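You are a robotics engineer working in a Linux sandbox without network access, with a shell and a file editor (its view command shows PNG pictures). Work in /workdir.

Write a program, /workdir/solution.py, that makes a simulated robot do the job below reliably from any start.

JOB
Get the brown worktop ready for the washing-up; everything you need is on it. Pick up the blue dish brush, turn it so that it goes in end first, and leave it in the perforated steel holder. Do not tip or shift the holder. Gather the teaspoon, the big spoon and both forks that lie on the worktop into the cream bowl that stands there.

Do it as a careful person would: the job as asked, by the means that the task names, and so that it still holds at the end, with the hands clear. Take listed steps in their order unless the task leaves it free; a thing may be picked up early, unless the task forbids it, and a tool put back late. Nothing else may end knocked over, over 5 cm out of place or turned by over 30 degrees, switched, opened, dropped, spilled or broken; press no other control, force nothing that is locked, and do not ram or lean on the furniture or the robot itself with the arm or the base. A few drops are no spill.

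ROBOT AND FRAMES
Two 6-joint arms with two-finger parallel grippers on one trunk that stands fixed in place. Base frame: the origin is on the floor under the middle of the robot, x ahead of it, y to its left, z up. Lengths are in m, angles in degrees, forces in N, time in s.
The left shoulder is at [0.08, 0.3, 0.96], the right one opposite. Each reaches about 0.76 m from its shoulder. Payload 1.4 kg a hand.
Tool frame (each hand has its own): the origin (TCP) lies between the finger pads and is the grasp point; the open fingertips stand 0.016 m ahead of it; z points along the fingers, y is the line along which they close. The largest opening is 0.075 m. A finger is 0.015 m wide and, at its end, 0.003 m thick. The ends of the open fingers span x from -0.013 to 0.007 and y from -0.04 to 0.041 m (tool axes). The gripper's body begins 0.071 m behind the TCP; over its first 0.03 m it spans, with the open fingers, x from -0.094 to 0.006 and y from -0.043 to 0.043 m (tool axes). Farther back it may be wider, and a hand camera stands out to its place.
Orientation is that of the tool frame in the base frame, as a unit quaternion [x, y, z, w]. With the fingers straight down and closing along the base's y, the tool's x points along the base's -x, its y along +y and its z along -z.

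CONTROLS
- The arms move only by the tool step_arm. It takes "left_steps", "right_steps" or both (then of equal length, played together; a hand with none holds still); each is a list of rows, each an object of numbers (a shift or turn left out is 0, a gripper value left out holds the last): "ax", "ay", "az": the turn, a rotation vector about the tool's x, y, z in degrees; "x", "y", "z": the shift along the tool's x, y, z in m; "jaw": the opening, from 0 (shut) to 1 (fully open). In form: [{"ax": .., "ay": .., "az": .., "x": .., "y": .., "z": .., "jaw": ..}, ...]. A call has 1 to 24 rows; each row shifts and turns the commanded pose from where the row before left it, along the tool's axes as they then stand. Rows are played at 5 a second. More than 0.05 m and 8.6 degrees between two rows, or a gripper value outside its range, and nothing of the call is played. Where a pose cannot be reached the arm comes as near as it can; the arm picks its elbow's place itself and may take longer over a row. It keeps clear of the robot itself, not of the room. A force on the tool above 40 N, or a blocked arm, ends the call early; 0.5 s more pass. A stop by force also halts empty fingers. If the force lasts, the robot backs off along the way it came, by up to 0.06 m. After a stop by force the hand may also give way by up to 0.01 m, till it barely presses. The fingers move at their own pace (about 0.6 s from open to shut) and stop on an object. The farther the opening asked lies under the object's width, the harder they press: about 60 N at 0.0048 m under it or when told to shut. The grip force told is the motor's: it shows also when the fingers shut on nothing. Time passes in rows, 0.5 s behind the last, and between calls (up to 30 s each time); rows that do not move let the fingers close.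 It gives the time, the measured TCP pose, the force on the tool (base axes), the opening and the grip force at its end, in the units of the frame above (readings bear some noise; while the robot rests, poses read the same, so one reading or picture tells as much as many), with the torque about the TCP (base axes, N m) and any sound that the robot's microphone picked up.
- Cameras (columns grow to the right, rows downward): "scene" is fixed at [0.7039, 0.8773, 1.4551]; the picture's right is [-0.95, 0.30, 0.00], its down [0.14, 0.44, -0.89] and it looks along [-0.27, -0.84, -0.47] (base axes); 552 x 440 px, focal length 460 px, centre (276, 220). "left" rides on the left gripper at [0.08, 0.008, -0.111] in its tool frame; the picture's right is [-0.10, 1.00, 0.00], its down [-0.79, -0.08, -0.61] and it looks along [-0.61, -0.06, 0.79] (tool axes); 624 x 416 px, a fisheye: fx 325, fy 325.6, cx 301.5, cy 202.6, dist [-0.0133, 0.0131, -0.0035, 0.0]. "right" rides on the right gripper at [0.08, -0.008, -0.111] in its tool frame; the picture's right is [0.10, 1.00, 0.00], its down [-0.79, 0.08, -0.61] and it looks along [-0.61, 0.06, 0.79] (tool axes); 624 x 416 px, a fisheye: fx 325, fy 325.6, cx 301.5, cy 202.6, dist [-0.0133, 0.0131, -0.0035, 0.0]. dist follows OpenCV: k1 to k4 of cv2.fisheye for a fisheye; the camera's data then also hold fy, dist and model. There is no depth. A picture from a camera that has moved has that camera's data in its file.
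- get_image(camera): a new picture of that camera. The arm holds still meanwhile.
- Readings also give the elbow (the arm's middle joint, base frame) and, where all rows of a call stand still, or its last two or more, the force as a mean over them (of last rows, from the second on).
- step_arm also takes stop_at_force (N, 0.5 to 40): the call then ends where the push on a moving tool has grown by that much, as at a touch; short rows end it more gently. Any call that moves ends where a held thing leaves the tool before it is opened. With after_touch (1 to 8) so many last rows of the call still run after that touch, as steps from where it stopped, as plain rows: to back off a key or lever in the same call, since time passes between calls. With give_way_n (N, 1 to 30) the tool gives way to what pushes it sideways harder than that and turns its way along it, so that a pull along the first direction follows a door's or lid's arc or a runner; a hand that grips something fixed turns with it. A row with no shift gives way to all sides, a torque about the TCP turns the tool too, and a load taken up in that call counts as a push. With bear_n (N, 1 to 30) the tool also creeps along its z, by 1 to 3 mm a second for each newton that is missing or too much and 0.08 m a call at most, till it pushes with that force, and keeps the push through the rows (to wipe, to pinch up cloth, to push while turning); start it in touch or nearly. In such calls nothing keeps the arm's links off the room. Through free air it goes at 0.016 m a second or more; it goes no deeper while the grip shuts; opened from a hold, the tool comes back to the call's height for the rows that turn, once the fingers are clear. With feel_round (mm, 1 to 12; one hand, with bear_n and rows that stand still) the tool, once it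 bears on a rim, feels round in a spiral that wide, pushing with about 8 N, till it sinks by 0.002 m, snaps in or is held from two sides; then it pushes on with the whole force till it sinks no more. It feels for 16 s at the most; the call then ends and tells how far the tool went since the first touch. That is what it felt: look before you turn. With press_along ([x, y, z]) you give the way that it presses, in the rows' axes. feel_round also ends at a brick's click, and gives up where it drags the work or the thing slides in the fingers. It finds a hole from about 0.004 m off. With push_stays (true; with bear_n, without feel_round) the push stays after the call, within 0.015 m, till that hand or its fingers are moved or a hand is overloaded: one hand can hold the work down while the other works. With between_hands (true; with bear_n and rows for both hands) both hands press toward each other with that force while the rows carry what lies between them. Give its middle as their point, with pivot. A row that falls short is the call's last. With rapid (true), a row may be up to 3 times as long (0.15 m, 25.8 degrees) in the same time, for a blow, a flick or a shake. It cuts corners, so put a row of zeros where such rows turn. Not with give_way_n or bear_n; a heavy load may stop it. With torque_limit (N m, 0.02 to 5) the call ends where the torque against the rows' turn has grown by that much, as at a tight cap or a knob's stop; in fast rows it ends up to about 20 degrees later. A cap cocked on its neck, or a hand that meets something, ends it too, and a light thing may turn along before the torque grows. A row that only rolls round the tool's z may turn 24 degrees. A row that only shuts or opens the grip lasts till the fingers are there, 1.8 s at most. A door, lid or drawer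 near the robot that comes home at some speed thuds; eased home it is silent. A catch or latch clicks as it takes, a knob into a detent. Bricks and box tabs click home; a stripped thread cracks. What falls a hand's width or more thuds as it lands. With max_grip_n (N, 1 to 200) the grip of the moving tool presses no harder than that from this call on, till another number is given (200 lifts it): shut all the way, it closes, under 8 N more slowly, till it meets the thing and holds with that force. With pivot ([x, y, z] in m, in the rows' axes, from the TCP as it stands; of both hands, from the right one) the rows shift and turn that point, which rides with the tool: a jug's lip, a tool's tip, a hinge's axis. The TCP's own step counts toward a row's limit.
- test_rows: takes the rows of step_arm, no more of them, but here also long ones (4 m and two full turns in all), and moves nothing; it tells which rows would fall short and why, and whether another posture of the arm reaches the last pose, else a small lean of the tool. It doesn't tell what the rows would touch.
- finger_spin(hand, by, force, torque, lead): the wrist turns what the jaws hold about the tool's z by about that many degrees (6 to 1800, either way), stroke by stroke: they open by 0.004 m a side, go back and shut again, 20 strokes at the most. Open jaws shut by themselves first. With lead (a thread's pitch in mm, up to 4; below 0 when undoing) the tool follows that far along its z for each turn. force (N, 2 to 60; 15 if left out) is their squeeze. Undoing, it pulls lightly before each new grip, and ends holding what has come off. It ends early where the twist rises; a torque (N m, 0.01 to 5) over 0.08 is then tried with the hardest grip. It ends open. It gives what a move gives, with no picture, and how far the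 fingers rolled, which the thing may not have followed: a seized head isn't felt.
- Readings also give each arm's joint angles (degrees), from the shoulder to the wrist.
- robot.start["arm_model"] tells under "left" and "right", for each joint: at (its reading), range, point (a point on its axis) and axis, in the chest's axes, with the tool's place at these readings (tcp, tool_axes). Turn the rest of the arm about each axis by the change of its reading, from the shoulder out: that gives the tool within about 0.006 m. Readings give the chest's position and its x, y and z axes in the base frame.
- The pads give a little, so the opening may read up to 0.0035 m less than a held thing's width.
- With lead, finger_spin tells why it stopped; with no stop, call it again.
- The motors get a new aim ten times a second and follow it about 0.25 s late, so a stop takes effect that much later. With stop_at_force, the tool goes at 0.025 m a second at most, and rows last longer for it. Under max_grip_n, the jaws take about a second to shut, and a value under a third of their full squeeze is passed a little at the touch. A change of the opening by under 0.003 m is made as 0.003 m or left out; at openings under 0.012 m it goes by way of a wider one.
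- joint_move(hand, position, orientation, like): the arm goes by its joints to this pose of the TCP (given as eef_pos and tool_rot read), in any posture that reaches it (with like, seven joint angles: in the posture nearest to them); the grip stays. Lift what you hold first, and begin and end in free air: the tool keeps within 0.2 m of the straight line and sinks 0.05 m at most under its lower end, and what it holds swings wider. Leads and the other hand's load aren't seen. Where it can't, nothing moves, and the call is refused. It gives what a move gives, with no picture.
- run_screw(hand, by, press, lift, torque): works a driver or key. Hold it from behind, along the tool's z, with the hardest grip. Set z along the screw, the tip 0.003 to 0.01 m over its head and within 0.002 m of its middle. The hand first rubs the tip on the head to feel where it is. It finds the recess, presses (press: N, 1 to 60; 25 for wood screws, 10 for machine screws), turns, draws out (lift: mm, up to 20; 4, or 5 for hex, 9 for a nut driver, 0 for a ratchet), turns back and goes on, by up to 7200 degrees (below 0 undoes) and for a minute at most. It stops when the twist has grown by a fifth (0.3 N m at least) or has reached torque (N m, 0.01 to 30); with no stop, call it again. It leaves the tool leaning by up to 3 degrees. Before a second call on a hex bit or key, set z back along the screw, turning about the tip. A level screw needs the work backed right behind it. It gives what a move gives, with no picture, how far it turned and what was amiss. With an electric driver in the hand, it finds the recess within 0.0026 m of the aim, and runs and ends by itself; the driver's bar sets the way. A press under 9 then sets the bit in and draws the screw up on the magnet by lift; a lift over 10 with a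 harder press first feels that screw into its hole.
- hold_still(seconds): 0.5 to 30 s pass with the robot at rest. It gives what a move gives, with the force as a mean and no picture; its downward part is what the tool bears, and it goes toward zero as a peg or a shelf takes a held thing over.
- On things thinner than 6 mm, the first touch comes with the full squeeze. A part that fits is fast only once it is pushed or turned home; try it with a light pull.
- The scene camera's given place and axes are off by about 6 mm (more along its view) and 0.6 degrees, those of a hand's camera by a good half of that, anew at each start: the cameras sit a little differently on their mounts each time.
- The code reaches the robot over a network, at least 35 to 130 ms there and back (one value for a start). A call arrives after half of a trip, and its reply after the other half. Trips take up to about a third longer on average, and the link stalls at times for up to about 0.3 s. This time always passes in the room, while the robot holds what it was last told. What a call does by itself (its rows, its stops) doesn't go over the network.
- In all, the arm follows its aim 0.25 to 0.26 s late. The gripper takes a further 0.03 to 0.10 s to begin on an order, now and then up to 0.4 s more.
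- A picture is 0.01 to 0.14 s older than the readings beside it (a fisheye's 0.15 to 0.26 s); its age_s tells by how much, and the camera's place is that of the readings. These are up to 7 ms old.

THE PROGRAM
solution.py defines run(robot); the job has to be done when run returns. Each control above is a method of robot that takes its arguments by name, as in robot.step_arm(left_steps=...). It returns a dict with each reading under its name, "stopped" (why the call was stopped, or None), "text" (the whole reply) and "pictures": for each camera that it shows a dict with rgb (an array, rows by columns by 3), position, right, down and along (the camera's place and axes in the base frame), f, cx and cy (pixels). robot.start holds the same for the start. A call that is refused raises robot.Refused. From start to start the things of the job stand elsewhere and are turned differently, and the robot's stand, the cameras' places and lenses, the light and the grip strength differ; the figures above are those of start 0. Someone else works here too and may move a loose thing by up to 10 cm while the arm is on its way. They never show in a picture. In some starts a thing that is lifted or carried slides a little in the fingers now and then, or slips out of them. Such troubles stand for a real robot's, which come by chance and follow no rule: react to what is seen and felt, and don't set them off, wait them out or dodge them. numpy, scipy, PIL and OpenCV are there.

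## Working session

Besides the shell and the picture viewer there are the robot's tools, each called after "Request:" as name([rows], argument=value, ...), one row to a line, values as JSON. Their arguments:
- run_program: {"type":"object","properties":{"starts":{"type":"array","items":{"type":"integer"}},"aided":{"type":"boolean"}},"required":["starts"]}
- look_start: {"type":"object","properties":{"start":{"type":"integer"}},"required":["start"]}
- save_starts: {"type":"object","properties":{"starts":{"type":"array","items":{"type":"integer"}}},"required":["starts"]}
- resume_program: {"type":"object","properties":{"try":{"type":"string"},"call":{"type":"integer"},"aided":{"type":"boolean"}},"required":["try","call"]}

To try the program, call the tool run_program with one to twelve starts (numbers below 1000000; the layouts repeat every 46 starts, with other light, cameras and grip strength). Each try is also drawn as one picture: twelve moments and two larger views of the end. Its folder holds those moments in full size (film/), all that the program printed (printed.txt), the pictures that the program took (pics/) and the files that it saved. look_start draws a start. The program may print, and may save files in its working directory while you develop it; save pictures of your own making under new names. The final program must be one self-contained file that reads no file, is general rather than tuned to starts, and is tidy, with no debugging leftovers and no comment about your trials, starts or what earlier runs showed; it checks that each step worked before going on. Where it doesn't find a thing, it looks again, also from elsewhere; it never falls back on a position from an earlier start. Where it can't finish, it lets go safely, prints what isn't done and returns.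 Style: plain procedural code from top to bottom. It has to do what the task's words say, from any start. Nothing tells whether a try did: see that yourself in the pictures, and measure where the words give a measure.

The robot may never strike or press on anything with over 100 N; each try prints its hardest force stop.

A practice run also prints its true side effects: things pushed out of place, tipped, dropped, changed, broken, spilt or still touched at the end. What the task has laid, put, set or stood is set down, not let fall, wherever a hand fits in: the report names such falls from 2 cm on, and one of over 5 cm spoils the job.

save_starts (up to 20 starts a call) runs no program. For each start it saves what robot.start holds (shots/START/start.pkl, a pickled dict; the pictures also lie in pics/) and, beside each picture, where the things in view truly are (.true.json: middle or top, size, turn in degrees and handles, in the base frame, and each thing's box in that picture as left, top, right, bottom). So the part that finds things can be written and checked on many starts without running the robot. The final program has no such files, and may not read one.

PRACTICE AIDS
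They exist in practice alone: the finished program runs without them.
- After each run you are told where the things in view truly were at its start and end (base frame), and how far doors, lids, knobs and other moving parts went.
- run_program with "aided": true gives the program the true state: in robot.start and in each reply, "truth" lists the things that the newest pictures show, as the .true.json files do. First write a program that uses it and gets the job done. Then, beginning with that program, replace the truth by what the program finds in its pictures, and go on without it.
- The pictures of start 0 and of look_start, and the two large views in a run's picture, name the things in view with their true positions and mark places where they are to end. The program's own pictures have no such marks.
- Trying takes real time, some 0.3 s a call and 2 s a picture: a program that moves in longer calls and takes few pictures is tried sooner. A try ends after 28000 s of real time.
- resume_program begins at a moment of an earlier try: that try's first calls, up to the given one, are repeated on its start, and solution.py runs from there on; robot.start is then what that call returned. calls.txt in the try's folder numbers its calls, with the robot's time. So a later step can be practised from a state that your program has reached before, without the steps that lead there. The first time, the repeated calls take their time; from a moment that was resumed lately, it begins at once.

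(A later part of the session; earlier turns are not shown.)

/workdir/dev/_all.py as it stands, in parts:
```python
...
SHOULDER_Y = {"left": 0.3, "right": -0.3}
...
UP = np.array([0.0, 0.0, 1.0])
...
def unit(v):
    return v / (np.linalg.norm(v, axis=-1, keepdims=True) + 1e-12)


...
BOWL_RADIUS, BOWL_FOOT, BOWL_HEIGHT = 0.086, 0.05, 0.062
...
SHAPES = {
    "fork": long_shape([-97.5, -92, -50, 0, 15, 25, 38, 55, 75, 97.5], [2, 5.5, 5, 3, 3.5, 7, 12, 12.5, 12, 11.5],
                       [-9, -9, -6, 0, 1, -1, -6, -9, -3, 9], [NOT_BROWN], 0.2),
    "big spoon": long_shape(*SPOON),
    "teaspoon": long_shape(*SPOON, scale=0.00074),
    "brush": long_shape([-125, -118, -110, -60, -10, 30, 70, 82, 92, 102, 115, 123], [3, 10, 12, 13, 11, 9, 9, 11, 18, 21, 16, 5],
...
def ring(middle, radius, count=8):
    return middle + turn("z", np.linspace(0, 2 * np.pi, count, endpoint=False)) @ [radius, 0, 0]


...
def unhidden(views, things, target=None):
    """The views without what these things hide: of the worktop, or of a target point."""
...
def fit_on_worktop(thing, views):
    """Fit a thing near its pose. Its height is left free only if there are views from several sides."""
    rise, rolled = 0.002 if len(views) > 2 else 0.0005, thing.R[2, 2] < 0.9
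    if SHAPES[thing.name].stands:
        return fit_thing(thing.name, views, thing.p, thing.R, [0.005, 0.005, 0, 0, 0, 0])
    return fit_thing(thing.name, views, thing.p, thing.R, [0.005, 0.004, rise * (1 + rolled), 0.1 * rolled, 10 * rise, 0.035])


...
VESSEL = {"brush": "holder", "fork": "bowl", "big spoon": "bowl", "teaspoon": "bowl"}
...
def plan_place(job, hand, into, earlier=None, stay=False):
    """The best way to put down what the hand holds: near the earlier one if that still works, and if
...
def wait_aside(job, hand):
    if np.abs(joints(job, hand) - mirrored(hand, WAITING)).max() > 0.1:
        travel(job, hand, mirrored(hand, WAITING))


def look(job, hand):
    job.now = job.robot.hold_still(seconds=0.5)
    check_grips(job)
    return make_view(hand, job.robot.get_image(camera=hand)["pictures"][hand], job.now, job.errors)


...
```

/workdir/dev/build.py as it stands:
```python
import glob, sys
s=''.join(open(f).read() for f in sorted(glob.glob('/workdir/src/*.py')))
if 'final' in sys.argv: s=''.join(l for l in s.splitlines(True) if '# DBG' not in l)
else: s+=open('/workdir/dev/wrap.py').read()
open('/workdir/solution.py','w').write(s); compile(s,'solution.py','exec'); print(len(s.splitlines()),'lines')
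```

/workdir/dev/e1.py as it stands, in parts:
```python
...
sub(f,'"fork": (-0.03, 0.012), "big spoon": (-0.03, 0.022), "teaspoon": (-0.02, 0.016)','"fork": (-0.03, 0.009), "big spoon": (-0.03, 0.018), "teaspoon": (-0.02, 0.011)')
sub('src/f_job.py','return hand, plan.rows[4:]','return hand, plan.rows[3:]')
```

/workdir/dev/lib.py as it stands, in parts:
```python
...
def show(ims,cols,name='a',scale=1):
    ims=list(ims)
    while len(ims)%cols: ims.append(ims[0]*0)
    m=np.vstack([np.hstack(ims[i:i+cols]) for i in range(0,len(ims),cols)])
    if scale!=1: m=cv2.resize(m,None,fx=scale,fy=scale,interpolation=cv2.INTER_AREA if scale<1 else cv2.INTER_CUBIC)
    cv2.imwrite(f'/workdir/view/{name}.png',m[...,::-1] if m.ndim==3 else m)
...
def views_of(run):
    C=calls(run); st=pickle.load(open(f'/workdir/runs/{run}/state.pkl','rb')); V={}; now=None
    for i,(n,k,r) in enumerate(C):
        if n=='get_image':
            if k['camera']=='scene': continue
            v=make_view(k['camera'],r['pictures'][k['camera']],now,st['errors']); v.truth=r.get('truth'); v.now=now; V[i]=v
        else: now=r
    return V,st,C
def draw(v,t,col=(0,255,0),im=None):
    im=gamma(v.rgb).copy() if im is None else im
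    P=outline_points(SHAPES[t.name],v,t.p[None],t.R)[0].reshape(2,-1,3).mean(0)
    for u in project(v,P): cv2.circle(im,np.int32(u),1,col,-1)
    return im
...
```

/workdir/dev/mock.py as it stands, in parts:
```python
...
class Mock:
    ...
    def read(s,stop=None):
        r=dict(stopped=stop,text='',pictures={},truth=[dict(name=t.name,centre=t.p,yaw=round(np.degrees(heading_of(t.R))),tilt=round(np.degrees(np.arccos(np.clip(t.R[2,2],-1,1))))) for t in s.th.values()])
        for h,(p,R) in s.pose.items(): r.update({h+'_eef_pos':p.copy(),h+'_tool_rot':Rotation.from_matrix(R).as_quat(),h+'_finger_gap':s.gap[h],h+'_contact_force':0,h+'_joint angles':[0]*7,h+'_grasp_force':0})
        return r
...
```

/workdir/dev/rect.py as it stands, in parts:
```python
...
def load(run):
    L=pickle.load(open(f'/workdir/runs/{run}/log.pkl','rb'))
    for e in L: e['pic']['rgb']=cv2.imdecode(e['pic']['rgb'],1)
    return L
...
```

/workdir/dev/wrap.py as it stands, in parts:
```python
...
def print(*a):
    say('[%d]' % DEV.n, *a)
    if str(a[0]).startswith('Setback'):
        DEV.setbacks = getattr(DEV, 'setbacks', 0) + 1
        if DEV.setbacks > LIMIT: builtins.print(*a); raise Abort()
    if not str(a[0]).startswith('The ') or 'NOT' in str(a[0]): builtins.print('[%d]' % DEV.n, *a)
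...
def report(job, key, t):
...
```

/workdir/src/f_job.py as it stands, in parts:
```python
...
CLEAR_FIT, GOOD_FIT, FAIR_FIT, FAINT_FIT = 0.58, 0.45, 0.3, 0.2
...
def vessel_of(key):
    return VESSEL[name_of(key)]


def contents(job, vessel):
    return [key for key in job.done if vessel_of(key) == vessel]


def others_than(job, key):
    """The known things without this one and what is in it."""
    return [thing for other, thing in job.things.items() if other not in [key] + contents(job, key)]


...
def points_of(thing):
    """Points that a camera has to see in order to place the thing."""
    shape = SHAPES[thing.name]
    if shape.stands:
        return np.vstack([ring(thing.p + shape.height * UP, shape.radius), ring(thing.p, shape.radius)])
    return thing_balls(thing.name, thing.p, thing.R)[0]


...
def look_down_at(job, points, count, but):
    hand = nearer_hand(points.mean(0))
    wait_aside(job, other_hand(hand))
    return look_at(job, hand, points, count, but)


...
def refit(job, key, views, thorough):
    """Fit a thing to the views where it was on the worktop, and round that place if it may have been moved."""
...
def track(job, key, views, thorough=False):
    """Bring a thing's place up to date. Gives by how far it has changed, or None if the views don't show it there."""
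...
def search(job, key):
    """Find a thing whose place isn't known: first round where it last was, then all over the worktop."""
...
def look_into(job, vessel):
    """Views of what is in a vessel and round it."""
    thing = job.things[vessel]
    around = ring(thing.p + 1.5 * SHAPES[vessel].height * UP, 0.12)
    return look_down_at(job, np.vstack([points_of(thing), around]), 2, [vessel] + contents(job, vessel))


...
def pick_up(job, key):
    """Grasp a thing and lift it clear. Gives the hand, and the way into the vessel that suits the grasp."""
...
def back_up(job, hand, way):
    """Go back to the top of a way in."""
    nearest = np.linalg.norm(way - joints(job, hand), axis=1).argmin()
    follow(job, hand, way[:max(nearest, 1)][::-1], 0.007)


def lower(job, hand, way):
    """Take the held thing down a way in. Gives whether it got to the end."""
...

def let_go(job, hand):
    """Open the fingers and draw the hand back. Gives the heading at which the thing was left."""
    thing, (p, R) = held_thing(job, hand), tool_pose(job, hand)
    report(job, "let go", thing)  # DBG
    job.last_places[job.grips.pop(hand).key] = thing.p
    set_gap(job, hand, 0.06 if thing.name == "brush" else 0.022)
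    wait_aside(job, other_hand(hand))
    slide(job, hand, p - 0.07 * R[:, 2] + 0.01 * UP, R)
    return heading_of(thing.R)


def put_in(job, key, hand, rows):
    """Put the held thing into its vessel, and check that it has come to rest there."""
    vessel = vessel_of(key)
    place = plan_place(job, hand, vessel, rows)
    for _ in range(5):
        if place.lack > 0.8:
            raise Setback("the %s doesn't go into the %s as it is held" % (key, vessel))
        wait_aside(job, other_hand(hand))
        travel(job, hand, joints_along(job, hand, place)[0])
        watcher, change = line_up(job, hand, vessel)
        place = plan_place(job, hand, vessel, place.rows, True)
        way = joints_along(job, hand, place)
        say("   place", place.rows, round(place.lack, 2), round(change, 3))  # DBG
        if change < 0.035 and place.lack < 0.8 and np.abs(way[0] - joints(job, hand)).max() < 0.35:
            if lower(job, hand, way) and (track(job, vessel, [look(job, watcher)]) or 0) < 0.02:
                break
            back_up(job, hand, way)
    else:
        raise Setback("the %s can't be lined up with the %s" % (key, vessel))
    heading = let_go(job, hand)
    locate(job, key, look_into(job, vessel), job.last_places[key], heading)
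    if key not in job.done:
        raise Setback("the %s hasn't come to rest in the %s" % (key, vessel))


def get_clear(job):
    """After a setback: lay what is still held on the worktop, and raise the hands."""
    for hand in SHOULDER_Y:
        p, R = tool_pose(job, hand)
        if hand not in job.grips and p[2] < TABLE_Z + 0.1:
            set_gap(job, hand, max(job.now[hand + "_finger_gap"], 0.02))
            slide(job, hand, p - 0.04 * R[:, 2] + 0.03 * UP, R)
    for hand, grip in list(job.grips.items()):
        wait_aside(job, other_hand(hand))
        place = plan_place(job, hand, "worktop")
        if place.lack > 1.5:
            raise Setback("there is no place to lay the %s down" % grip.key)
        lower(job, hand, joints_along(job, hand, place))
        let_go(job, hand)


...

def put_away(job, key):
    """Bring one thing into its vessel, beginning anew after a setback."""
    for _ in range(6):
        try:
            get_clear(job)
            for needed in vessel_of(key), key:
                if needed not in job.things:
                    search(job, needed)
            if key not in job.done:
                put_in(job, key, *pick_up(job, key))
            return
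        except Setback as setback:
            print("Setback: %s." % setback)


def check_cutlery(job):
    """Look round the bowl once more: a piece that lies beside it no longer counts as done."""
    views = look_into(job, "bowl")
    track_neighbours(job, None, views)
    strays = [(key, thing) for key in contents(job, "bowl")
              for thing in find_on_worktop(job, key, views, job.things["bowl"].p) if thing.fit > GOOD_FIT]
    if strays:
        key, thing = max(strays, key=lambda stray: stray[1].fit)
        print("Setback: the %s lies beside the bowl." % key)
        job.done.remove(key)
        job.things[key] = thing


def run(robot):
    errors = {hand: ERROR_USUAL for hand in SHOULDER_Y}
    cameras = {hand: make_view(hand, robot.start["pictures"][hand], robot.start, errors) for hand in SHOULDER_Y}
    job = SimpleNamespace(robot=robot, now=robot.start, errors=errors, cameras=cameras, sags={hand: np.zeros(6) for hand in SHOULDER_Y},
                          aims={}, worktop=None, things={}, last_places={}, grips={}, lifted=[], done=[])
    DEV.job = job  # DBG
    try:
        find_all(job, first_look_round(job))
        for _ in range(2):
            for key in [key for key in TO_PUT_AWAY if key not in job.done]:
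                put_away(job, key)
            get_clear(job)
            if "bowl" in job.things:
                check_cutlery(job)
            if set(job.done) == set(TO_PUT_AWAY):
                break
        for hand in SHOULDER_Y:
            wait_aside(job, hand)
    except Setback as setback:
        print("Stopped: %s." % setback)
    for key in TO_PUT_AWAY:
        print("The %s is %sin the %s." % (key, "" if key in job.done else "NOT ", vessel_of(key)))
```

```bash
cd /workdir; python3 - <<'E'
p='src/f_job.py'; s=open(p).read()
a=s.index('def put_away(job, key):'); b=s.index('def check_cutlery(job):')
s=s[:a]+'''def put_away(job, key):
    """Bring one thing into its vessel, first looking for either of them if its place isn't known."""
    for needed in vessel_of(key), key:
        if needed not in job.things:
            search(job, needed)
    if key not in job.done:
        put_in(job, key, *pick_up(job, key))


'''+s[b:]
a=s.index('def run(robot):')
s=s[:a]+'''def attempt(job, tries, step, *arguments):
    """Do a step with empty, raised hands, beginning it anew after a setback."""
    for _ in range(tries):
        try:
            get_clear(job)
            step(job, *arguments)
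            return
        except Setback as setback:
            print("Setback: %s." % setback)


'''+s[a:]
old='''                put_away(job, key)
            get_clear(job)
            if "bowl" in job.things:
                check_cutlery(job)
'''
new='''                attempt(job, 6, put_away, key)
            if "bowl" in job.things:
                attempt(job, 2, check_cutlery)
'''
assert s.count(old)==1; s=s.replace(old,new)
old='''        for hand in SHOULDER_Y:
            wait_aside(job, hand)
    except'''
new='''        for hand in SHOULDER_Y:
            attempt(job, 3, wait_aside, hand)
    except'''
assert s.count(old)==1; s=s.replace(old,new)
open(p,'w').write(s)
E
python3 dev/build.py; cat dev/par.sh; nproc
(python3 dev/mock.py 8 slip:fork:12 miss:brush >/dev/null 2>&1 & python3 dev/mock.py 27 move:bowl:-0.09:-0.03:0.075 >/dev/null 2>&1 & wait)
for n in 8 27; do grep -v "^  " /tmp/mock$n/log.txt | cut -c1-140; done
```

```text
1556 lines
export OMP_NUM_THREADS=1 OPENBLAS_NUM_THREADS=1
(python3 $1 $2 $3 > /tmp/o1 2>&1 & python3 $1 $3 $4 > /tmp/o2 2>&1; wait); cat /tmp/o1 /tmp/o2
2
[73] Setback: the brush isn't in the fingers.
[229] EVENT ['slip', 'fork', '12']
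[230] Setback: the second fork isn't in the fingers.
[279] The brush is in the holder.
[279] The teaspoon is in the bowl.
[279] The big spoon is in the bowl.
[279] The first fork is in the bowl.
[279] The second fork is in the bowl.
[279] calls 279 real 99 s cpu 99
[279] {'brush': 30, 'teaspoon': 8, 'big spoon': 24, 'fork': 24, 'fork2': 21}
[116] EVENT ['move', 'bowl', '-0.09', '-0.03', '0.075']
[237] Setback: the teaspoon lies beside the bowl.
[240] Setback: the teaspoon can't be reached where it lies.
[243] Setback: the teaspoon can't be reached where it lies.
[246] Setback: the teaspoon can't be reached where it lies.
[249] Setback: the teaspoon can't be reached where it lies.
[252] Setback: the teaspoon can't be reached where it lies.
[255] Setback: the teaspoon can't be reached where it lies.
[262] The brush is in the holder.
[262] The teaspoon is NOT in the bowl.
[262] The big spoon is in the bowl.
[262] The first fork is in the bowl.
[262] The second fork is in the bowl.
[262] calls 262 real 306 s cpu 307
[262] {'brush': 30, 'teaspoon': 90, 'big spoon': 24, 'fork': 19, 'fork2': 20}
```

```bash
cd /workdir; sed -n '/EVENT/,+6p' /tmp/mock27/log.txt | cut -c1-140; sed -n 1,200p dev/mock.py | cut -c1-220
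```

```text
[116] EVENT ['move', 'bowl', '-0.09', '-0.03', '0.075']
   lowered [-0. -0.  0.] 0
   [119] let go         0.00/0.00 at [585. -14. 896.] yaw 109 tilt 30 err [ 2. -1. -3.] true 109/30
   [128] teaspoon loose 0.23/0.21 at [430. -60. 855.] yaw -74 tilt 0 err [-154.  -47.   -0.] true 109/0
   [128] teaspoon in    0.64/1.00 at [573. -12. 877.] yaw 107 tilt 13 err [-11.   1.  22.] true 109/0
   [131] big spoon      0.99/1.00 at [ 471. -301.  857.] yaw -179 tilt 0 err [-0. -0. -0.] true -179/0
   plan big spoon right 3 [0.02 0.75 0.   3.61 0.19 0.   0.02 0.01 0.06] 0.0 0.0
"""Kinematic stand-in: smoke tests of the job's logic. usage: mock.py layout [events]; events: slip:KEY:N move:KEY:dx:dy miss:KEY slide:KEY"""
import sys,os,pickle; sys.path.insert(0,'/workdir/dev')
from rect import truth_of
os.makedirs(f'/tmp/mock{sys.argv[1]}',exist_ok=True); os.chdir(f'/tmp/mock{sys.argv[1]}')
exec(compile(open('/workdir/solution.py').read(),'/workdir/solution.py','exec'))
FRICTION*=0; S0=pickle.load(open('/workdir/shots/3/start.pkl','rb')); NM={'dish brush':'brush','cutlery holder':'holder','spoon':'big spoon'}
rng=np.random.default_rng(1); TEX=cv2.GaussianBlur(rng.random((800,800)).astype('f'),(0,0),2); TEX=1+(TEX-.5)*4
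class Mock:
    class Refused(Exception): pass
    def __init__(s,l,ev):
        s.ev=[e.split(':') for e in ev]; s.th={}; s.held=None; s.gap=dict(left=.075,right=.075); s.pose={}; s.cam={}; s.count=0
        for t in truth_of(l):
            n=NM.get(t['name'],t['name'])
            if n in SHAPES: s.th[n if n not in s.th else 'fork2']=SimpleNamespace(name=n,p=np.r_[t['centre'][:2],TABLE_Z if SHAPES[n].stands else t['centre'][2]],R=STANDING if SHAPES[n].stands else turn('z',np.radians(t[
        s.x0=min(t.p[0] for t in s.th.values())-.06; s.y0=min(t.p[1] for t in s.th.values())-.04
        for h in s.gap:
            s.pose[h]=[np.array(S0[h+'_eef_pos']),Rotation.from_quat(S0[h+'_tool_rot']).as_matrix()]; v=s.cam[h]=make_view(h,S0['pictures'][h],S0,dict(left=ERROR_USUAL,right=ERROR_USUAL))
            v.rays=sight_lines(v,np.stack(np.meshgrid(np.arange(624.),np.arange(416.)),-1).reshape(-1,2))
        s.start=s.read(); s.start['pictures']={h:s.pic(h) for h in s.gap}
    def true(s,h): return true_pose(h,inverse(h,*s.pose[h]),ERROR_USUAL)
    def read(s,stop=None):
        r=dict(stopped=stop,text='',pictures={},truth=[dict(name=t.name,centre=t.p,yaw=round(np.degrees(heading_of(t.R))),tilt=round(np.degrees(np.arccos(np.clip(t.R[2,2],-1,1))))) for t in s.th.values()])
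        for h,(p,R) in s.pose.items(): r.update({h+'_eef_pos':p.copy(),h+'_tool_rot':Rotation.from_matrix(R).as_quat(),h+'_finger_gap':s.gap[h],h+'_contact_force':0,h+'_joint angles':[0]*7,h+'_grasp_force':0})
        return r
    def pic(s,h):
        v=s.cam[h]; p,R=s.true(h); v.place,v.axes=p+R@v.mount_place,R@v.mount_axes; d=v.rays@v.axes.T
        hit=v.place+d*((TABLE_Z-v.place[2])/np.minimum(d[:,2],-1e-3))[:,None]; m=np.float32(hit[:,:2]*500+400).reshape(416,624,2)
        im=np.uint8(np.clip(cv2.remap(TEX,m,None,1,borderValue=1)[...,None]*[70,45,43],0,255))
        hh=hit.reshape(416,624,3); im[(hh[...,0]<s.x0)|(hh[...,1]<s.y0)|(hh[...,1]>s.y0+.945)]=150
        for t in sorted(s.th.values(),key=lambda t:(t.name!='bowl',-np.linalg.norm(t.p-v.place))):
            sh=SHAPES[t.name]; ring=turn('z',np.linspace(0,6.28,40))@[1,0,0]
            if sh.stands: parts=[t.p+np.vstack([ring*sh.radius*(.6 if t.name=='bowl' else 1),ring*sh.radius+sh.height*UP])]; col=(200,190,160) if t.name!='holder' else (130,130,135)
            else:
                P=spine(t.name,sh.along); ring=turn('x',np.linspace(0,6.28,12))@[0,1,0]*[1,1,sh.roundness]; col=(30,50,170) if t.name=='brush' else (85,90,100)
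                parts=[t.p+np.vstack([P[i]+ring*sh.half_width[i],P[i+1]+ring*sh.half_width[i+1]])@t.R.T for i in range(len(P)-1)]
            for q in parts:
                if (unit(q-v.place)@v.axes[:,2]).min()>0: cv2.fillConvexPoly(im,cv2.convexHull(np.int32(project(v,q)*16)),col,cv2.LINE_AA,4)
        p,R=s.pose[h]; A=R@v.mount_axes
        return dict(S0['pictures'][h],rgb=im,position=p+R@v.mount_place,right=A[:,0],down=A[:,1],along=A[:,2])
    def drop(s,roll=0):
        h,k,g=s.held; s.held=None; t=s.th[k]; H,B=s.th['holder'],s.th['bowl']; end=t.p-.125*t.R[:,0]
        if k=='brush' and np.linalg.norm((end-H.p)[:2])<.07: (t.p,),(t.R,)=leaning_brush(H,np.array([heading_of(t.R)]))
        elif np.linalg.norm((t.p-B.p)[:2])<.06:
            for _ in range(9): c,r=thing_balls(t.name,t.p,t.R); t.p=t.p-UP*(distance_to(B,c,True)-r).min()
        else: z,R=at_rest(t.name,roll); t.p=np.r_[t.p[:2],z]; t.R=turn('z',heading_of(t.R))@R
    def step_arm(s,**k):
        (h,rows),=[(n[:-6],v) for n,v in k.items()]; assert len(rows)<=24
        for r in rows:
            p,R=s.pose[h]; d=np.array([r.get(a,0) for a in 'xyz']); w=np.radians([r.get('a'+a,0) for a in 'xyz']); assert np.linalg.norm(d)<.05 and np.linalg.norm(w)<.15
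            s.pose[h]=[p+R@d,R@rotation(w)]; p,R=s.true(h)
            if 'jaw' in r:
                if s.held and s.held[0]==h and r['jaw']>.1: s.drop()
                s.gap[h]=r['jaw']*.075
                for key,t in s.th.items():
                    if r['jaw']==0 and not SHAPES[t.name].stands and distance_to(t,np.array([p,p+.01*R[:,2]])).min()<.009:
                        if ['miss',key] in s.ev: s.ev.remove(['miss',key]); continue
                        s.held=(h,key,grip_of(t,p+.005*UP,R)); s.gap[h]=.017 if key=='brush' else .005; s.count=0
            for e in list(s.ev):
                if e[0]=='move' and np.linalg.norm(p-s.th[e[1]].p)<float((e+[.12])[4]): s.th[e[1]].p=s.th[e[1]].p+[float(e[2]),float(e[3]),0]; s.ev.remove(e); print('EVENT',e)
            if s.held and s.held[0]==h:
                _,key,g=s.held; s.count+=1; s.th[key].p,s.th[key].R=carried(p,R,g)
                for e in list(s.ev):
                    if e[1]==key and e[0]=='slide' and s.count==10: g.p=turn('y',float(e[2]))@g.p+[.012,0,0]; g.R=turn('y',float(e[2]))@g.R; s.ev.remove(e); print('EVENT',e)
                    if e[1]==key and e[0]=='slip' and s.count==int(e[2]): s.drop(np.pi); s.gap[h]=0; s.ev.remove(e); print('EVENT',e); return s.read('the thing left the tool')
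        return s.read()
    def joint_move(s,**k): return s.read()
    def hold_still(s,seconds): return s.read()
    def get_image(s,camera): return dict(s.read(),pictures={camera:s.pic(camera)})
M=Mock(int(sys.argv[1]),sys.argv[2:]); run(M)
print({k:int(1e3*np.linalg.norm((t.p-M.th[VESSEL[t.name]].p)[:2])) for k,t in M.th.items() if t.name in VESSEL})
```

```bash
cd /workdir/dev; cat lib.py | cut -c1-240; ls ../runs | tail -36 | tr '\n' ' '
```

```text
import sys, glob, time, pickle, json, os
sys.path.insert(0,'/workdir/dev')
from rect import load, truth_of, gamma
exec(compile(''.join(open(f).read() for f in sorted(glob.glob('/workdir/src/*.py'))),'/workdir/dev/_all.py','exec'))
open('/workdir/dev/_all.py','w').write(''.join(open(f).read() for f in sorted(glob.glob('/workdir/src/*.py'))))
np.set_printoptions(precision=2,suppress=True,linewidth=190)
RUNS=sorted(os.path.basename(d) for d in glob.glob('/workdir/runs/008_*'))
def show(ims,cols,name='a',scale=1):
    ims=list(ims)
    while len(ims)%cols: ims.append(ims[0]*0)
    m=np.vstack([np.hstack(ims[i:i+cols]) for i in range(0,len(ims),cols)])
    if scale!=1: m=cv2.resize(m,None,fx=scale,fy=scale,interpolation=cv2.INTER_AREA if scale<1 else cv2.INTER_CUBIC)
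    cv2.imwrite(f'/workdir/view/{name}.png',m[...,::-1] if m.ndim==3 else m)
def job_of(run,cache=True):
    f=f'/workdir/runs/{run}/job.pkl'
    L=load(run)
    job=SimpleNamespace(views=[],matches=[],errors={h:ERROR_USUAL.copy() for h in SHOULDER_Y})
    if cache and os.path.exists(f): return pickle.load(open(f,'rb'))
    for e in L:
        if e['cam']!='scene': add_view(job,make_view(e['cam'],e['pic'],e['now']))
    calibrate(job,[.05,.03,.02,.01,.01,.005,.005,.003,.003,.002,.002,.002])
    pickle.dump(job,open(f,'wb')); return job
def grid(z,res=.00133,x0=.3,x1=.85,y0=-.6,y1=.65):
    X,Y=np.meshgrid(np.arange(x1,x0,-res),np.arange(y1,y0,-res),indexing='ij'); return np.stack([X,Y,z+0*X],-1)
def corners(t):
    s=np.array(t['size'])/2; g=np.array([[a,b,c] for a in(-1,1) for b in(-1,1) for c in(-1,1)])*s
    return Rotation.from_euler('z',t['yaw'],degrees=True).apply(g)+t['centre']
def boxes(im,th,res=.00133):
    for t in th:
        c=corners(t)[[0,2,6,4]]; u=np.c_[(0.65-c[:,1])/res,(0.85-c[:,0])/res]
        cv2.polylines(im,[np.int32(u*16)],True,(0,255,0),1,cv2.LINE_AA,4)
    return im
def ch(view,img,G): return cv2.remap(np.where(view.open[...,None],img,np.nan).astype(np.float32),project(view,G),None,cv2.INTER_LINEAR,borderValue=(np.nan,)*4)
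NAMES={'dish brush':'brush','cutlery holder':'holder','spoon':'big spoon'}
def err(th,t):
    c=[x for x in th if NAMES.get(x['name'],x['name'])==t.name]; c=min(c,key=lambda x:np.linalg.norm(x['centre'][:2]-t.p[:2]))
    if SHAPES[t.name].stands: return np.r_[(t.p[:2]-c['centre'][:2])*1e3,0,0]
    Rt=turn('z',np.radians(c['yaw'])); d=(t.p-c['centre'])@Rt*1e3
    return np.r_[d,(np.degrees(np.arctan2(t.R[1,0],t.R[0,0]))-c['yaw']+180)%360-180]
def fake_job(layout):
    job=SimpleNamespace(errors={h:ERROR_USUAL.copy() for h in SHOULDER_Y},things={},grips={},now={})
    for h,m in (('left',1),('right',-1)):
        p,R=forward(h,np.radians([20*m,-12,88,80,0,0])); job.now.update({h+'_eef_pos':p,h+'_tool_rot':Rotation.from_matrix(R).as_quat(),h+'_finger_gap':0})
    S0=pickle.load(open('/workdir/shots/3/start.pkl','rb')); job.cameras={h:make_view(h,S0['pictures'][h],S0,job.errors) for h in SHOULDER_Y}; job.done=[]
    for t in truth_of(layout):
        n=NAMES.get(t['name'],t['name'])
        if n in SHAPES: job.things[n if n not in job.things else 'other fork']=SimpleNamespace(name=n,p=np.r_[t['centre'][:2],TABLE_Z if SHAPES[n].stands else t['centre'][2]],R=STANDING if SHAPES[n].stands else turn('z',np.radians(t['yaw'])
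    return job
report=say=PEEK=FRIC=lambda *a:None
def calls(run):
    C=pickle.load(open(f'/workdir/runs/{run}/calls.pkl','rb'))
    for n,k,r in C:
        for p in r['pictures'].values(): p['rgb']=cv2.imdecode(p['rgb'],1)
    return C
def views_of(run):
    C=calls(run); st=pickle.load(open(f'/workdir/runs/{run}/state.pkl','rb')); V={}; now=None
    for i,(n,k,r) in enumerate(C):
        if n=='get_image':
            if k['camera']=='scene': continue
            v=make_view(k['camera'],r['pictures'][k['camera']],now,st['errors']); v.truth=r.get('truth'); v.now=now; V[i]=v
        else: now=r
    return V,st,C
def draw(v,t,col=(0,255,0),im=None):
    im=gamma(v.rgb).copy() if im is None else im
    P=outline_points(SHAPES[t.name],v,t.p[None],t.R)[0].reshape(2,-1,3).mean(0)
    for u in project(v,P): cv2.circle(im,np.int32(u),1,col,-1)
    return im
def truth_things(v):
    return [SimpleNamespace(name=n,p=np.r_[t['centre'][:2],TABLE_Z if SHAPES[n].stands else t['centre'][2]],R=STANDING if SHAPES[n].stands else turn('z',np.radians(t['yaw'])),tilt=t['tilt']) for t in v.truth if 'centre' in t and t['centre']
017_start53 018_start113 018_start114 018_start115 018_start116 018_start118 018_start122 018_start126 018_start127 018_start135 018_start92 018_start94 019_start126 019_start146 019_start147 019_start150 019_start154 019_start157 019_start158 019_start163 019_start165 019_start167 019_start169 019_start171 020_start165 020_start169 020_start171 020_start174 020_start175 020_start176 020_start177 020_start178 020_start179 020_start180 020_start182 020_start183 
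```

```bash
cd /workdir/dev; cat > t_last.py <<'E'
from lib import *
runs=sorted(os.path.basename(d) for d in glob.glob('/workdir/runs/020_*')+glob.glob('/workdir/runs/019_*'))[int(sys.argv[1]):int(sys.argv[2])]
for run in runs:
    V,st,C=views_of(run); out=[]
    for n,key,t,things,done in st['reports']:
        if key!='let go': continue
        i=max(k for k in V if k<=n)
        if i<n: out.append('--'); continue
        vs=VESSEL[t.name]; job=SimpleNamespace(things=things,done=done)
        old=things[vs]; v=V[i]; el=unit(v.place-old.p-BOWL_HEIGHT*UP)[2]
        views=unhidden([v],others_than(job,vs),old.p)
        new=fit_on_worktop(old,views)
        out.append('%s %.2f/%.2f d%2.0f%s'%(vs[0],new.fit,new.seen,1e3*np.linalg.norm(new.p-old.p),' LOW' if el<.26 else ''))
    print(run[-3:],' | '.join(out))
E
bash par.sh t_last.py 0 12 24
```

```text
126 h 0.67/1.00 d 0 | b 0.85/0.78 d 0 | b 0.93/0.72 d 0 | b 0.61/0.92 d 0 LOW | b 0.36/0.72 d 1
146 h 0.64/1.00 d 0 | b 0.88/0.64 d 0 | b 0.92/0.72 d 0 | b 0.64/0.72 d 0 | b 0.82/0.58 d 0
147 h 0.52/1.00 d 0 | b 0.76/0.78 d 0 LOW | b 0.92/0.75 d 0 | b 0.93/0.56 d 0 | b 0.74/0.75 d 0
150 h 0.74/1.00 d 0 | b 0.77/0.78 d 0 LOW | b 0.92/0.61 d 0 | b 0.56/0.75 d 0 | b 0.64/0.78 d 0
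154 h 0.77/1.00 d 0 | b 0.75/0.81 d 0 LOW | b 0.88/0.75 d 0 | b 0.89/0.75 d 0 | b 0.83/0.69 d 0
157 h 0.72/1.00 d 0 | b 0.76/0.75 d 0 | b 0.93/0.72 d 0 | b 0.65/0.83 d 0 | b 0.49/0.75 d 0
158 h 0.71/1.00 d 0 | b 0.94/0.67 d 0 | b 0.91/0.67 d 0 | b 0.92/0.72 d 0 | b 0.82/0.75 d 0
163 h 0.73/1.00 d 0 | b 0.96/0.75 d 0 | b 0.93/0.75 d 0 | b 0.55/0.64 d 0 LOW | b 0.74/0.75 d 0
165 h 0.71/1.00 d 0 | b 0.53/0.53 d 0 | b 0.47/0.83 d 0 LOW | -- | b 0.26/0.58 d17 | b 0.56/0.78 d 0
167 h 0.70/1.00 d 0 | b 0.83/0.58 d 5 | b 0.91/0.72 d 0 | b 0.91/0.72 d 0 | b 0.76/0.69 d 0
169 -- | h 0.57/1.00 d 1 | b 0.82/0.64 d 5 | b 0.95/0.72 d 0 | b 0.61/0.69 d 0
171 h 0.69/1.00 d 1 | b 0.77/0.67 d 0 | b 0.96/0.75 d 0 | b 0.82/0.58 d 0
165 h 0.70/1.00 d 0 | b 0.43/0.69 d10 LOW | b 0.41/0.86 d17 LOW | b 0.82/1.00 d 0 | b 0.84/1.00 d 0
169 h 0.72/1.00 d 0 | b 0.75/0.58 d 0 | b 0.95/0.75 d 0 | b 0.61/0.53 d 0 | b 0.85/0.78 d 0
171 h 0.45/1.00 d 0 | b 0.84/0.78 d 0 | b 0.94/0.75 d 0 | b 0.69/0.56 d 0 | b 0.66/0.56 d 0
174 h 0.75/1.00 d 0 | b 0.95/0.75 d 0 | b 0.88/0.75 d 0 | b 0.71/0.64 d 0 | b 0.49/0.86 d 0 LOW
175 h 0.65/0.96 d 0 | b 0.64/0.56 d 5 | b 0.64/0.81 d 0 | b 0.67/0.75 d 0 | b 0.48/0.89 d 4 LOW
176 h 0.63/1.00 d 0 | b 0.92/0.72 d 0 | b 0.76/0.72 d 0 | b 0.90/0.72 d 0 | b 0.83/0.69 d 0
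177 h 0.66/1.00 d 0 | b 0.87/0.53 d 0 | b 0.95/0.72 d 0 | b 0.88/0.72 d 0 | b 0.76/0.83 d 0
178 h 0.69/1.00 d 0 | b 0.91/0.53 d 0 | b 0.81/0.86 d 1 LOW | b 0.93/0.67 d 3 | b 0.92/0.67 d 0
179 h 0.73/1.00 d 0 | b 0.84/0.75 d 0 | b 0.89/0.72 d 0 | b 0.84/0.72 d 0 | b 0.80/0.64 d 0
180 h 0.70/1.00 d 0 | b 0.92/0.58 d 1 | b 0.96/0.75 d 0 | b 0.93/0.61 d 0 | b 0.68/0.61 d 1
182 h 0.74/1.00 d 0 | b 0.92/0.64 d 0 | b 0.92/0.69 d 0 | b 0.74/0.78 d 0 | b 0.79/0.75 d 0
183 h 0.75/1.00 d 0 | b 0.89/0.56 d 0 | b 0.68/0.78 d 0 | b 0.67/0.64 d 0 | b 0.52/0.61 d 0
```

```bash
cd /workdir/dev; cat > t_last.py <<'E'
from lib import *
import copy
rng=np.random.default_rng(int(sys.argv[1]))
runs=sorted(os.path.basename(d) for d in glob.glob('/workdir/runs/020_*')+glob.glob('/workdir/runs/019_*'))[int(sys.argv[1]):int(sys.argv[2])]
rows=[]
for run in runs:
    V,st,C=views_of(run)
    for n,key,t,things,done in st['reports']:
        if key!='let go': continue
        i=max(k for k in V if k<=n)
        if i<n: continue
        vs=VESSEL[t.name]; v=V[i]
        for d in 0,.04,.06,.08,.1:
            th=copy.deepcopy(things); a=rng.uniform(0,6.3); th[vs].p=th[vs].p+d*np.array([np.cos(a),np.sin(a),0]); p0=th[vs].p.copy()
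            job=SimpleNamespace(things=th,done=done,worktop=(np.array([.32,-.5]),np.array([.8,.6])))
            el=unit(v.place-things[vs].p-BOWL_HEIGHT*UP)[2]
            loc=fit_on_worktop(th[vs],unhidden([v],others_than(job,vs),p0)); a=refit(job,vs,[v],False); b=refit(job,vs,[v],True)
            m=track(job,vs,[v])
            rows.append([int(run[:3]),int(run[-3:]),vs=='bowl',d,el,(m or 0)<.02]+[x for k in (loc,a,b) for x in (k.fit,np.linalg.norm(k.p-p0))])
np.save('/tmp/last%s.npy'%sys.argv[1],rows)
E
time bash par.sh t_last.py 0 12 24
python3 - <<'E'
import numpy as np
np.set_printoptions(precision=3,suppress=True,linewidth=170)
R=np.vstack([np.load('/tmp/last0.npy'),np.load('/tmp/last12.npy')])
for bowl in 0,1:
  for d in 0,.04,.06,.08,.1:
    r=R[(R[:,2]==bowl)&(R[:,3]==d)]
    print(bowl,d,len(r),'accept: now',int(r[:,5].sum()),[int(((r[:,i]>.3)&(r[:,i+1]<.02)).sum()) for i in (6,8,10)])
r=R[R[:,3]==0]; print(r[~((r[:,10]>.3)&(r[:,11]<.02))|~((r[:,8]>.3)&(r[:,9]<.02))])
E
```

```text
0 0 24 accept: now 24 [24, 24, 24]
0 0.04 24 accept: now 16 [21, 17, 2]
0 0.06 24 accept: now 11 [24, 11, 0]
0 0.08 24 accept: now 7 [21, 7, 0]
0 0.1 24 accept: now 9 [17, 10, 2]
1 0 94 accept: now 94 [93, 92, 90]
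1 0.04 94 accept: now 14 [44, 7, 3]
1 0.06 94 accept: now 19 [36, 7, 1]
1 0.08 94 accept: now 33 [43, 12, 1]
1 0.1 94 accept: now 34 [35, 14, 1]
[[ 19.    126.      1.      0.      0.281   1.      0.36    0.001   0.353   0.002   0.595   0.122]
 [ 19.    165.      1.      0.      0.072   1.      0.475   0.      0.475   0.      0.579   0.077]
 [ 19.    165.      1.      0.      0.626   1.      0.26    0.017   0.252   0.017   0.5     0.126]
 [ 20.    165.      1.      0.      0.092   1.      0.394   0.019   0.605   0.066   0.618   0.064]]
real	0m29.374s
user	0m55.760s
sys	0m1.100s
```

```bash
cd /workdir/dev; cat > t_m.py <<'E'
from lib import *
V,st,C=views_of('../../tmp/mock27')
n,key,t,things,done=[r for r in st['reports'] if r[1]=='let go'][1]
job=SimpleNamespace(things=things,done=done,worktop=(np.array([.34,-.4]),np.array([.76,.55])))
print(n,[k for k in V if 115<k<130])
ims=[]
for ks in [119],[k for k in V if 119<k<129]:
    vs=[V[k] for k in ks]; loc=fit_on_worktop(things['bowl'],unhidden(vs,others_than(job,'bowl'),things['bowl'].p)); b=refit(job,'bowl',vs,True)
    print(ks,loc.fit,loc.seen,loc.p,b.fit,b.seen,b.p,[np.linalg.norm(v.place-things['bowl'].p) for v in vs])
    ims+=[draw(v,things['bowl']) for v in vs]
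show(ims,3,scale=.6)
E
python3 t_m.py
```

```text
119 [119, 125, 128]
[119] 0.16999852001584617 0.5555555555555556 [ 0.58 -0.01  0.85] 0.7336390250516373 0.25 [ 0.49 -0.03  0.85] [np.float64(0.17636036707871958)]
[125, 128] 0.15117560897760932 1.0 [ 0.59 -0.01  0.85] 0.9477854692340022 0.7777777777777777 [ 0.49 -0.03  0.85] [np.float64(0.4132827174225648), np.float64(0.41164301620877897)]
```

View /workdir/view/a.png

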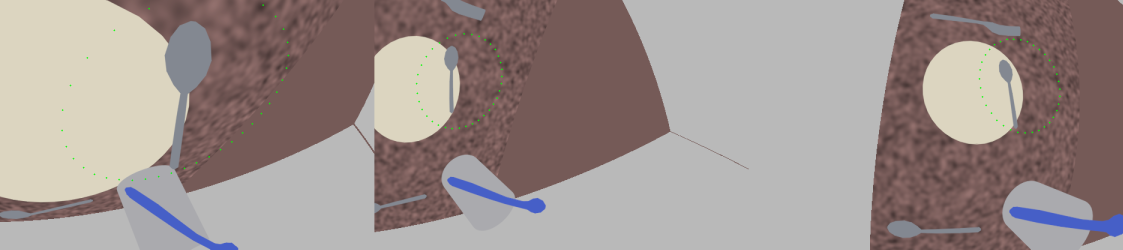

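```bash
cd /workdir; python3 - <<'E'
p='src/f_job.py'; s=open(p).read()
def sub(old,new):
    global s
    assert s.count(old)==1,old; s=s.replace(old,new)
sub('''    """Views of what is in a vessel and round it."""
    thing = job.things[vessel]
    around = ring(thing.p + 1.5 * SHAPES[vessel].height * UP, 0.12)
    return look_down_at(job, np.vstack([points_of(thing), around]), 2, [vessel] + contents(job, vessel))
''','''    """Views of what is in a vessel and round it. The vessel's place is brought up to date."""
    thing = job.things[vessel]
    around = ring(thing.p + 1.5 * SHAPES[vessel].height * UP, 0.12)
    views = look_down_at(job, np.vstack([points_of(thing), around]), 2, [vessel] + contents(job, vessel))
    track(job, vessel, views)
    return views
''')
sub('''def let_go(job, hand):
''','''def still_there(job, vessel, view):
    """Whether a view shows a vessel where it is thought to be, and better there than anywhere near."""
    found = refit(job, vessel, [view], True)
    report(job, vessel + " last", found)  # DBG
    return found.fit > FAIR_FIT and np.linalg.norm(found.p - job.things[vessel].p) < 0.02


def let_go(job, hand):
''')
sub('''    vessel = vessel_of(key)
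    place = plan_place(job, hand, vessel, rows)
''','''    vessel, lined_up_anew = vessel_of(key), False
    place = plan_place(job, hand, vessel, rows)
''')
sub('''            if lower(job, hand, way) and (track(job, vessel, [look(job, watcher)]) or 0) < 0.02:
                break
            back_up(job, hand, way)
''','''            # A look from so low can mislead, so it calls for lining up anew only once.
            if lower(job, hand, way) and (lined_up_anew or still_there(job, vessel, look(job, watcher))):
                break
            back_up(job, hand, way)
            lined_up_anew = True
''')
open(p,'w').write(s)
E
python3 dev/build.py
(python3 dev/mock.py 8 move:holder:0.0:0.07:0.2 >/dev/null 2>&1 & python3 dev/mock.py 27 move:bowl:-0.09:-0.03:0.075 >/dev/null 2>&1 & wait)
for n in 8 27; do sed -n '/EVENT/,+9p' /tmp/mock$n/log.txt | cut -c1-130; grep -v "^  " /tmp/mock$n/log.txt | cut -c1-140; done
```

```text
1567 lines
[84] EVENT ['move', 'holder', '0.0', '0.07', '0.2']
   lowered [-0. -0.  0.] 0
   [87] holder last    0.84/0.72 at [662. -18.] err [-0. -1.]
   [98] holder         0.92/0.81 at [661. -17.] err [-1. -0.]
   [98] held before    0.00/0.00 at [ 682.  -82. 1149.] yaw 15 tilt 73 err [-1.  1.  0.] true 18/73
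   [98] held brush     0.97/1.00 at [ 682.  -82. 1150.] yaw 14 tilt 73 err [-1.  1.  0.] true 18/73
   place [ 0.38  0.19 -0.17  0.   -0.01  0.34  0.05 -0.02 -0.03] 0.0 0.071
   [106] holder         0.91/1.00 at [660. -15.] err [-2.  2.]
   [106] held before    0.00/0.00 at [ 691.  -47. 1147.] yaw -21 tilt 76 err [-1.  0.  1.] true -19/77
   [106] held brush     0.95/1.00 at [ 691.  -46. 1147.] yaw -19 tilt 77 err [-1.  1.  0.] true -19/77
[84] EVENT ['move', 'holder', '0.0', '0.07', '0.2']
[248] The brush is in the holder.
[248] The teaspoon is in the bowl.
[248] The big spoon is in the bowl.
[248] The first fork is in the bowl.
[248] The second fork is in the bowl.
[248] calls 248 real 84 s cpu 84
[248] {'brush': 30, 'teaspoon': 7, 'big spoon': 22, 'fork': 21, 'fork2': 19}
[116] EVENT ['move', 'bowl', '-0.09', '-0.03', '0.075']
   lowered [-0. -0.  0.] 0
   [119] bowl last      0.63/0.31 at [496. -35.] err [ 1. -2.]
   [123] bowl           0.85/0.58 at [496. -34.] err [ 1. -1.]
   place [-0.88  0.23  0.2  -0.    0.01  0.05] 0.0 0.096
   [126] bowl           0.95/0.64 at [495. -33.] err [-0. -0.]
   place [-0.88  0.23  0.19 -0.01  0.01  0.05] 0.0 0.002
   lowered [ 0. -0.  0.] 0
   [128] let go         0.00/0.00 at [489. -27. 896.] yaw -50 tilt 17 err [ -5.   0. -46.] true -50/11
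   [137] teaspoon loose 0.08/0.39 at [461.  94. 855.] yaw -131 tilt 0 err [-29. 122. -37.] true -51/17
[116] EVENT ['move', 'bowl', '-0.09', '-0.03', '0.075']
[239] The brush is in the holder.
[239] The teaspoon is in the bowl.
[239] The big spoon is in the bowl.
[239] The first fork is in the bowl.
[239] The second fork is in the bowl.
[239] calls 239 real 81 s cpu 81
[239] {'brush': 30, 'teaspoon': 6, 'big spoon': 18, 'fork': 21, 'fork2': 25}
```

```bash
cd /workdir; python3 dev/build.py final; grep -n "DBG\|DEV\|say(\|report(\|FRIC(\|truth\|open(\|pickle" solution.py; python3 -m pyflakes solution.py 2>&1 | head; python3 - <<'E'
import re,ast
s=open('/workdir/solution.py').read(); t=ast.parse(s)
names=[n.name for n in t.body if isinstance(n,(ast.FunctionDef,ast.ClassDef))]+[x.id for n in t.body if isinstance(n,ast.Assign) for tt in n.targets for x in ast.walk(tt) if isinstance(x,ast.Name)]
print('unused',[n for n in names if len(re.findall(r'\b'+n+r'\b',s))<2]); print('dups',{n for n in names if names.count(n)>1})
print('longest',sorted(len(l) for l in s.splitlines())[-8:])
import builtins
loc={x.id for x in ast.walk(t) if isinstance(x,ast.Name) and isinstance(x.ctx,ast.Store)}|{a.arg for a in ast.walk(t) if isinstance(a,ast.arg)}|{x.name for x in ast.walk(t) if isinstance(x,(ast.FunctionDef,ast.ClassDef,ast.ExceptHandler))}
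print('undefined',{x.id for x in ast.walk(t) if isinstance(x,ast.Name)}-loc-set(dir(builtins)))
E
grep -n "^ *#" solution.py | grep -v -- "-----" | cut -c1-150; cp solution.py dev/final_a.py
```

```text
1495 lines
python3.13: No module named pyflakes
unused ['run']
dups set()
longest [134, 135, 136, 137, 139, 140, 141, 141]
undefined {'np', 'Rotation', 'cv2', 'product', 'SimpleNamespace', 'combinations'}
25:# The elbow is kept well short of straight, where the arm is hard to steer.
33:# An arm's errors: joint offsets (6), sag of four joints, shift of the arm (3),
34:# turn (3) and shift (3) of the camera on its mount.
278:# A thing's x runs along it towards its head (upwards for what stands). Its outline is made of pairs of
279:# points, one just inside and one just outside, each as (along, raised, sideways, towards the camera).
286:# The cues for things that aren't seen against the worktop.
632:# The hand as balls (x, y, z, radius) in the tool frame; a finger's y counts from its pad.
746:# Where along a thing it may be taken: from, best at, and up to.
827:        # Let go, the brush should tip away over the fingertips, not onto a finger that would drag it along.
915:        # The arm's errors are known best in postures like those of the first look round.
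927:# Joint angles of the left arm for the look round and for waiting; the right arm mirrors them.
931:# How far a joint's aim has to lead it before friction lets it move.
1189:        # Seen from as low as its rim, the bowl's outline says little about where it stands.
1310:    # The soft arm aims below the grasp, so that for flat things the fingertips keep to the worktop as they close.
1412:            # A look from so low can mislead, so it calls for lining up anew only once.
```

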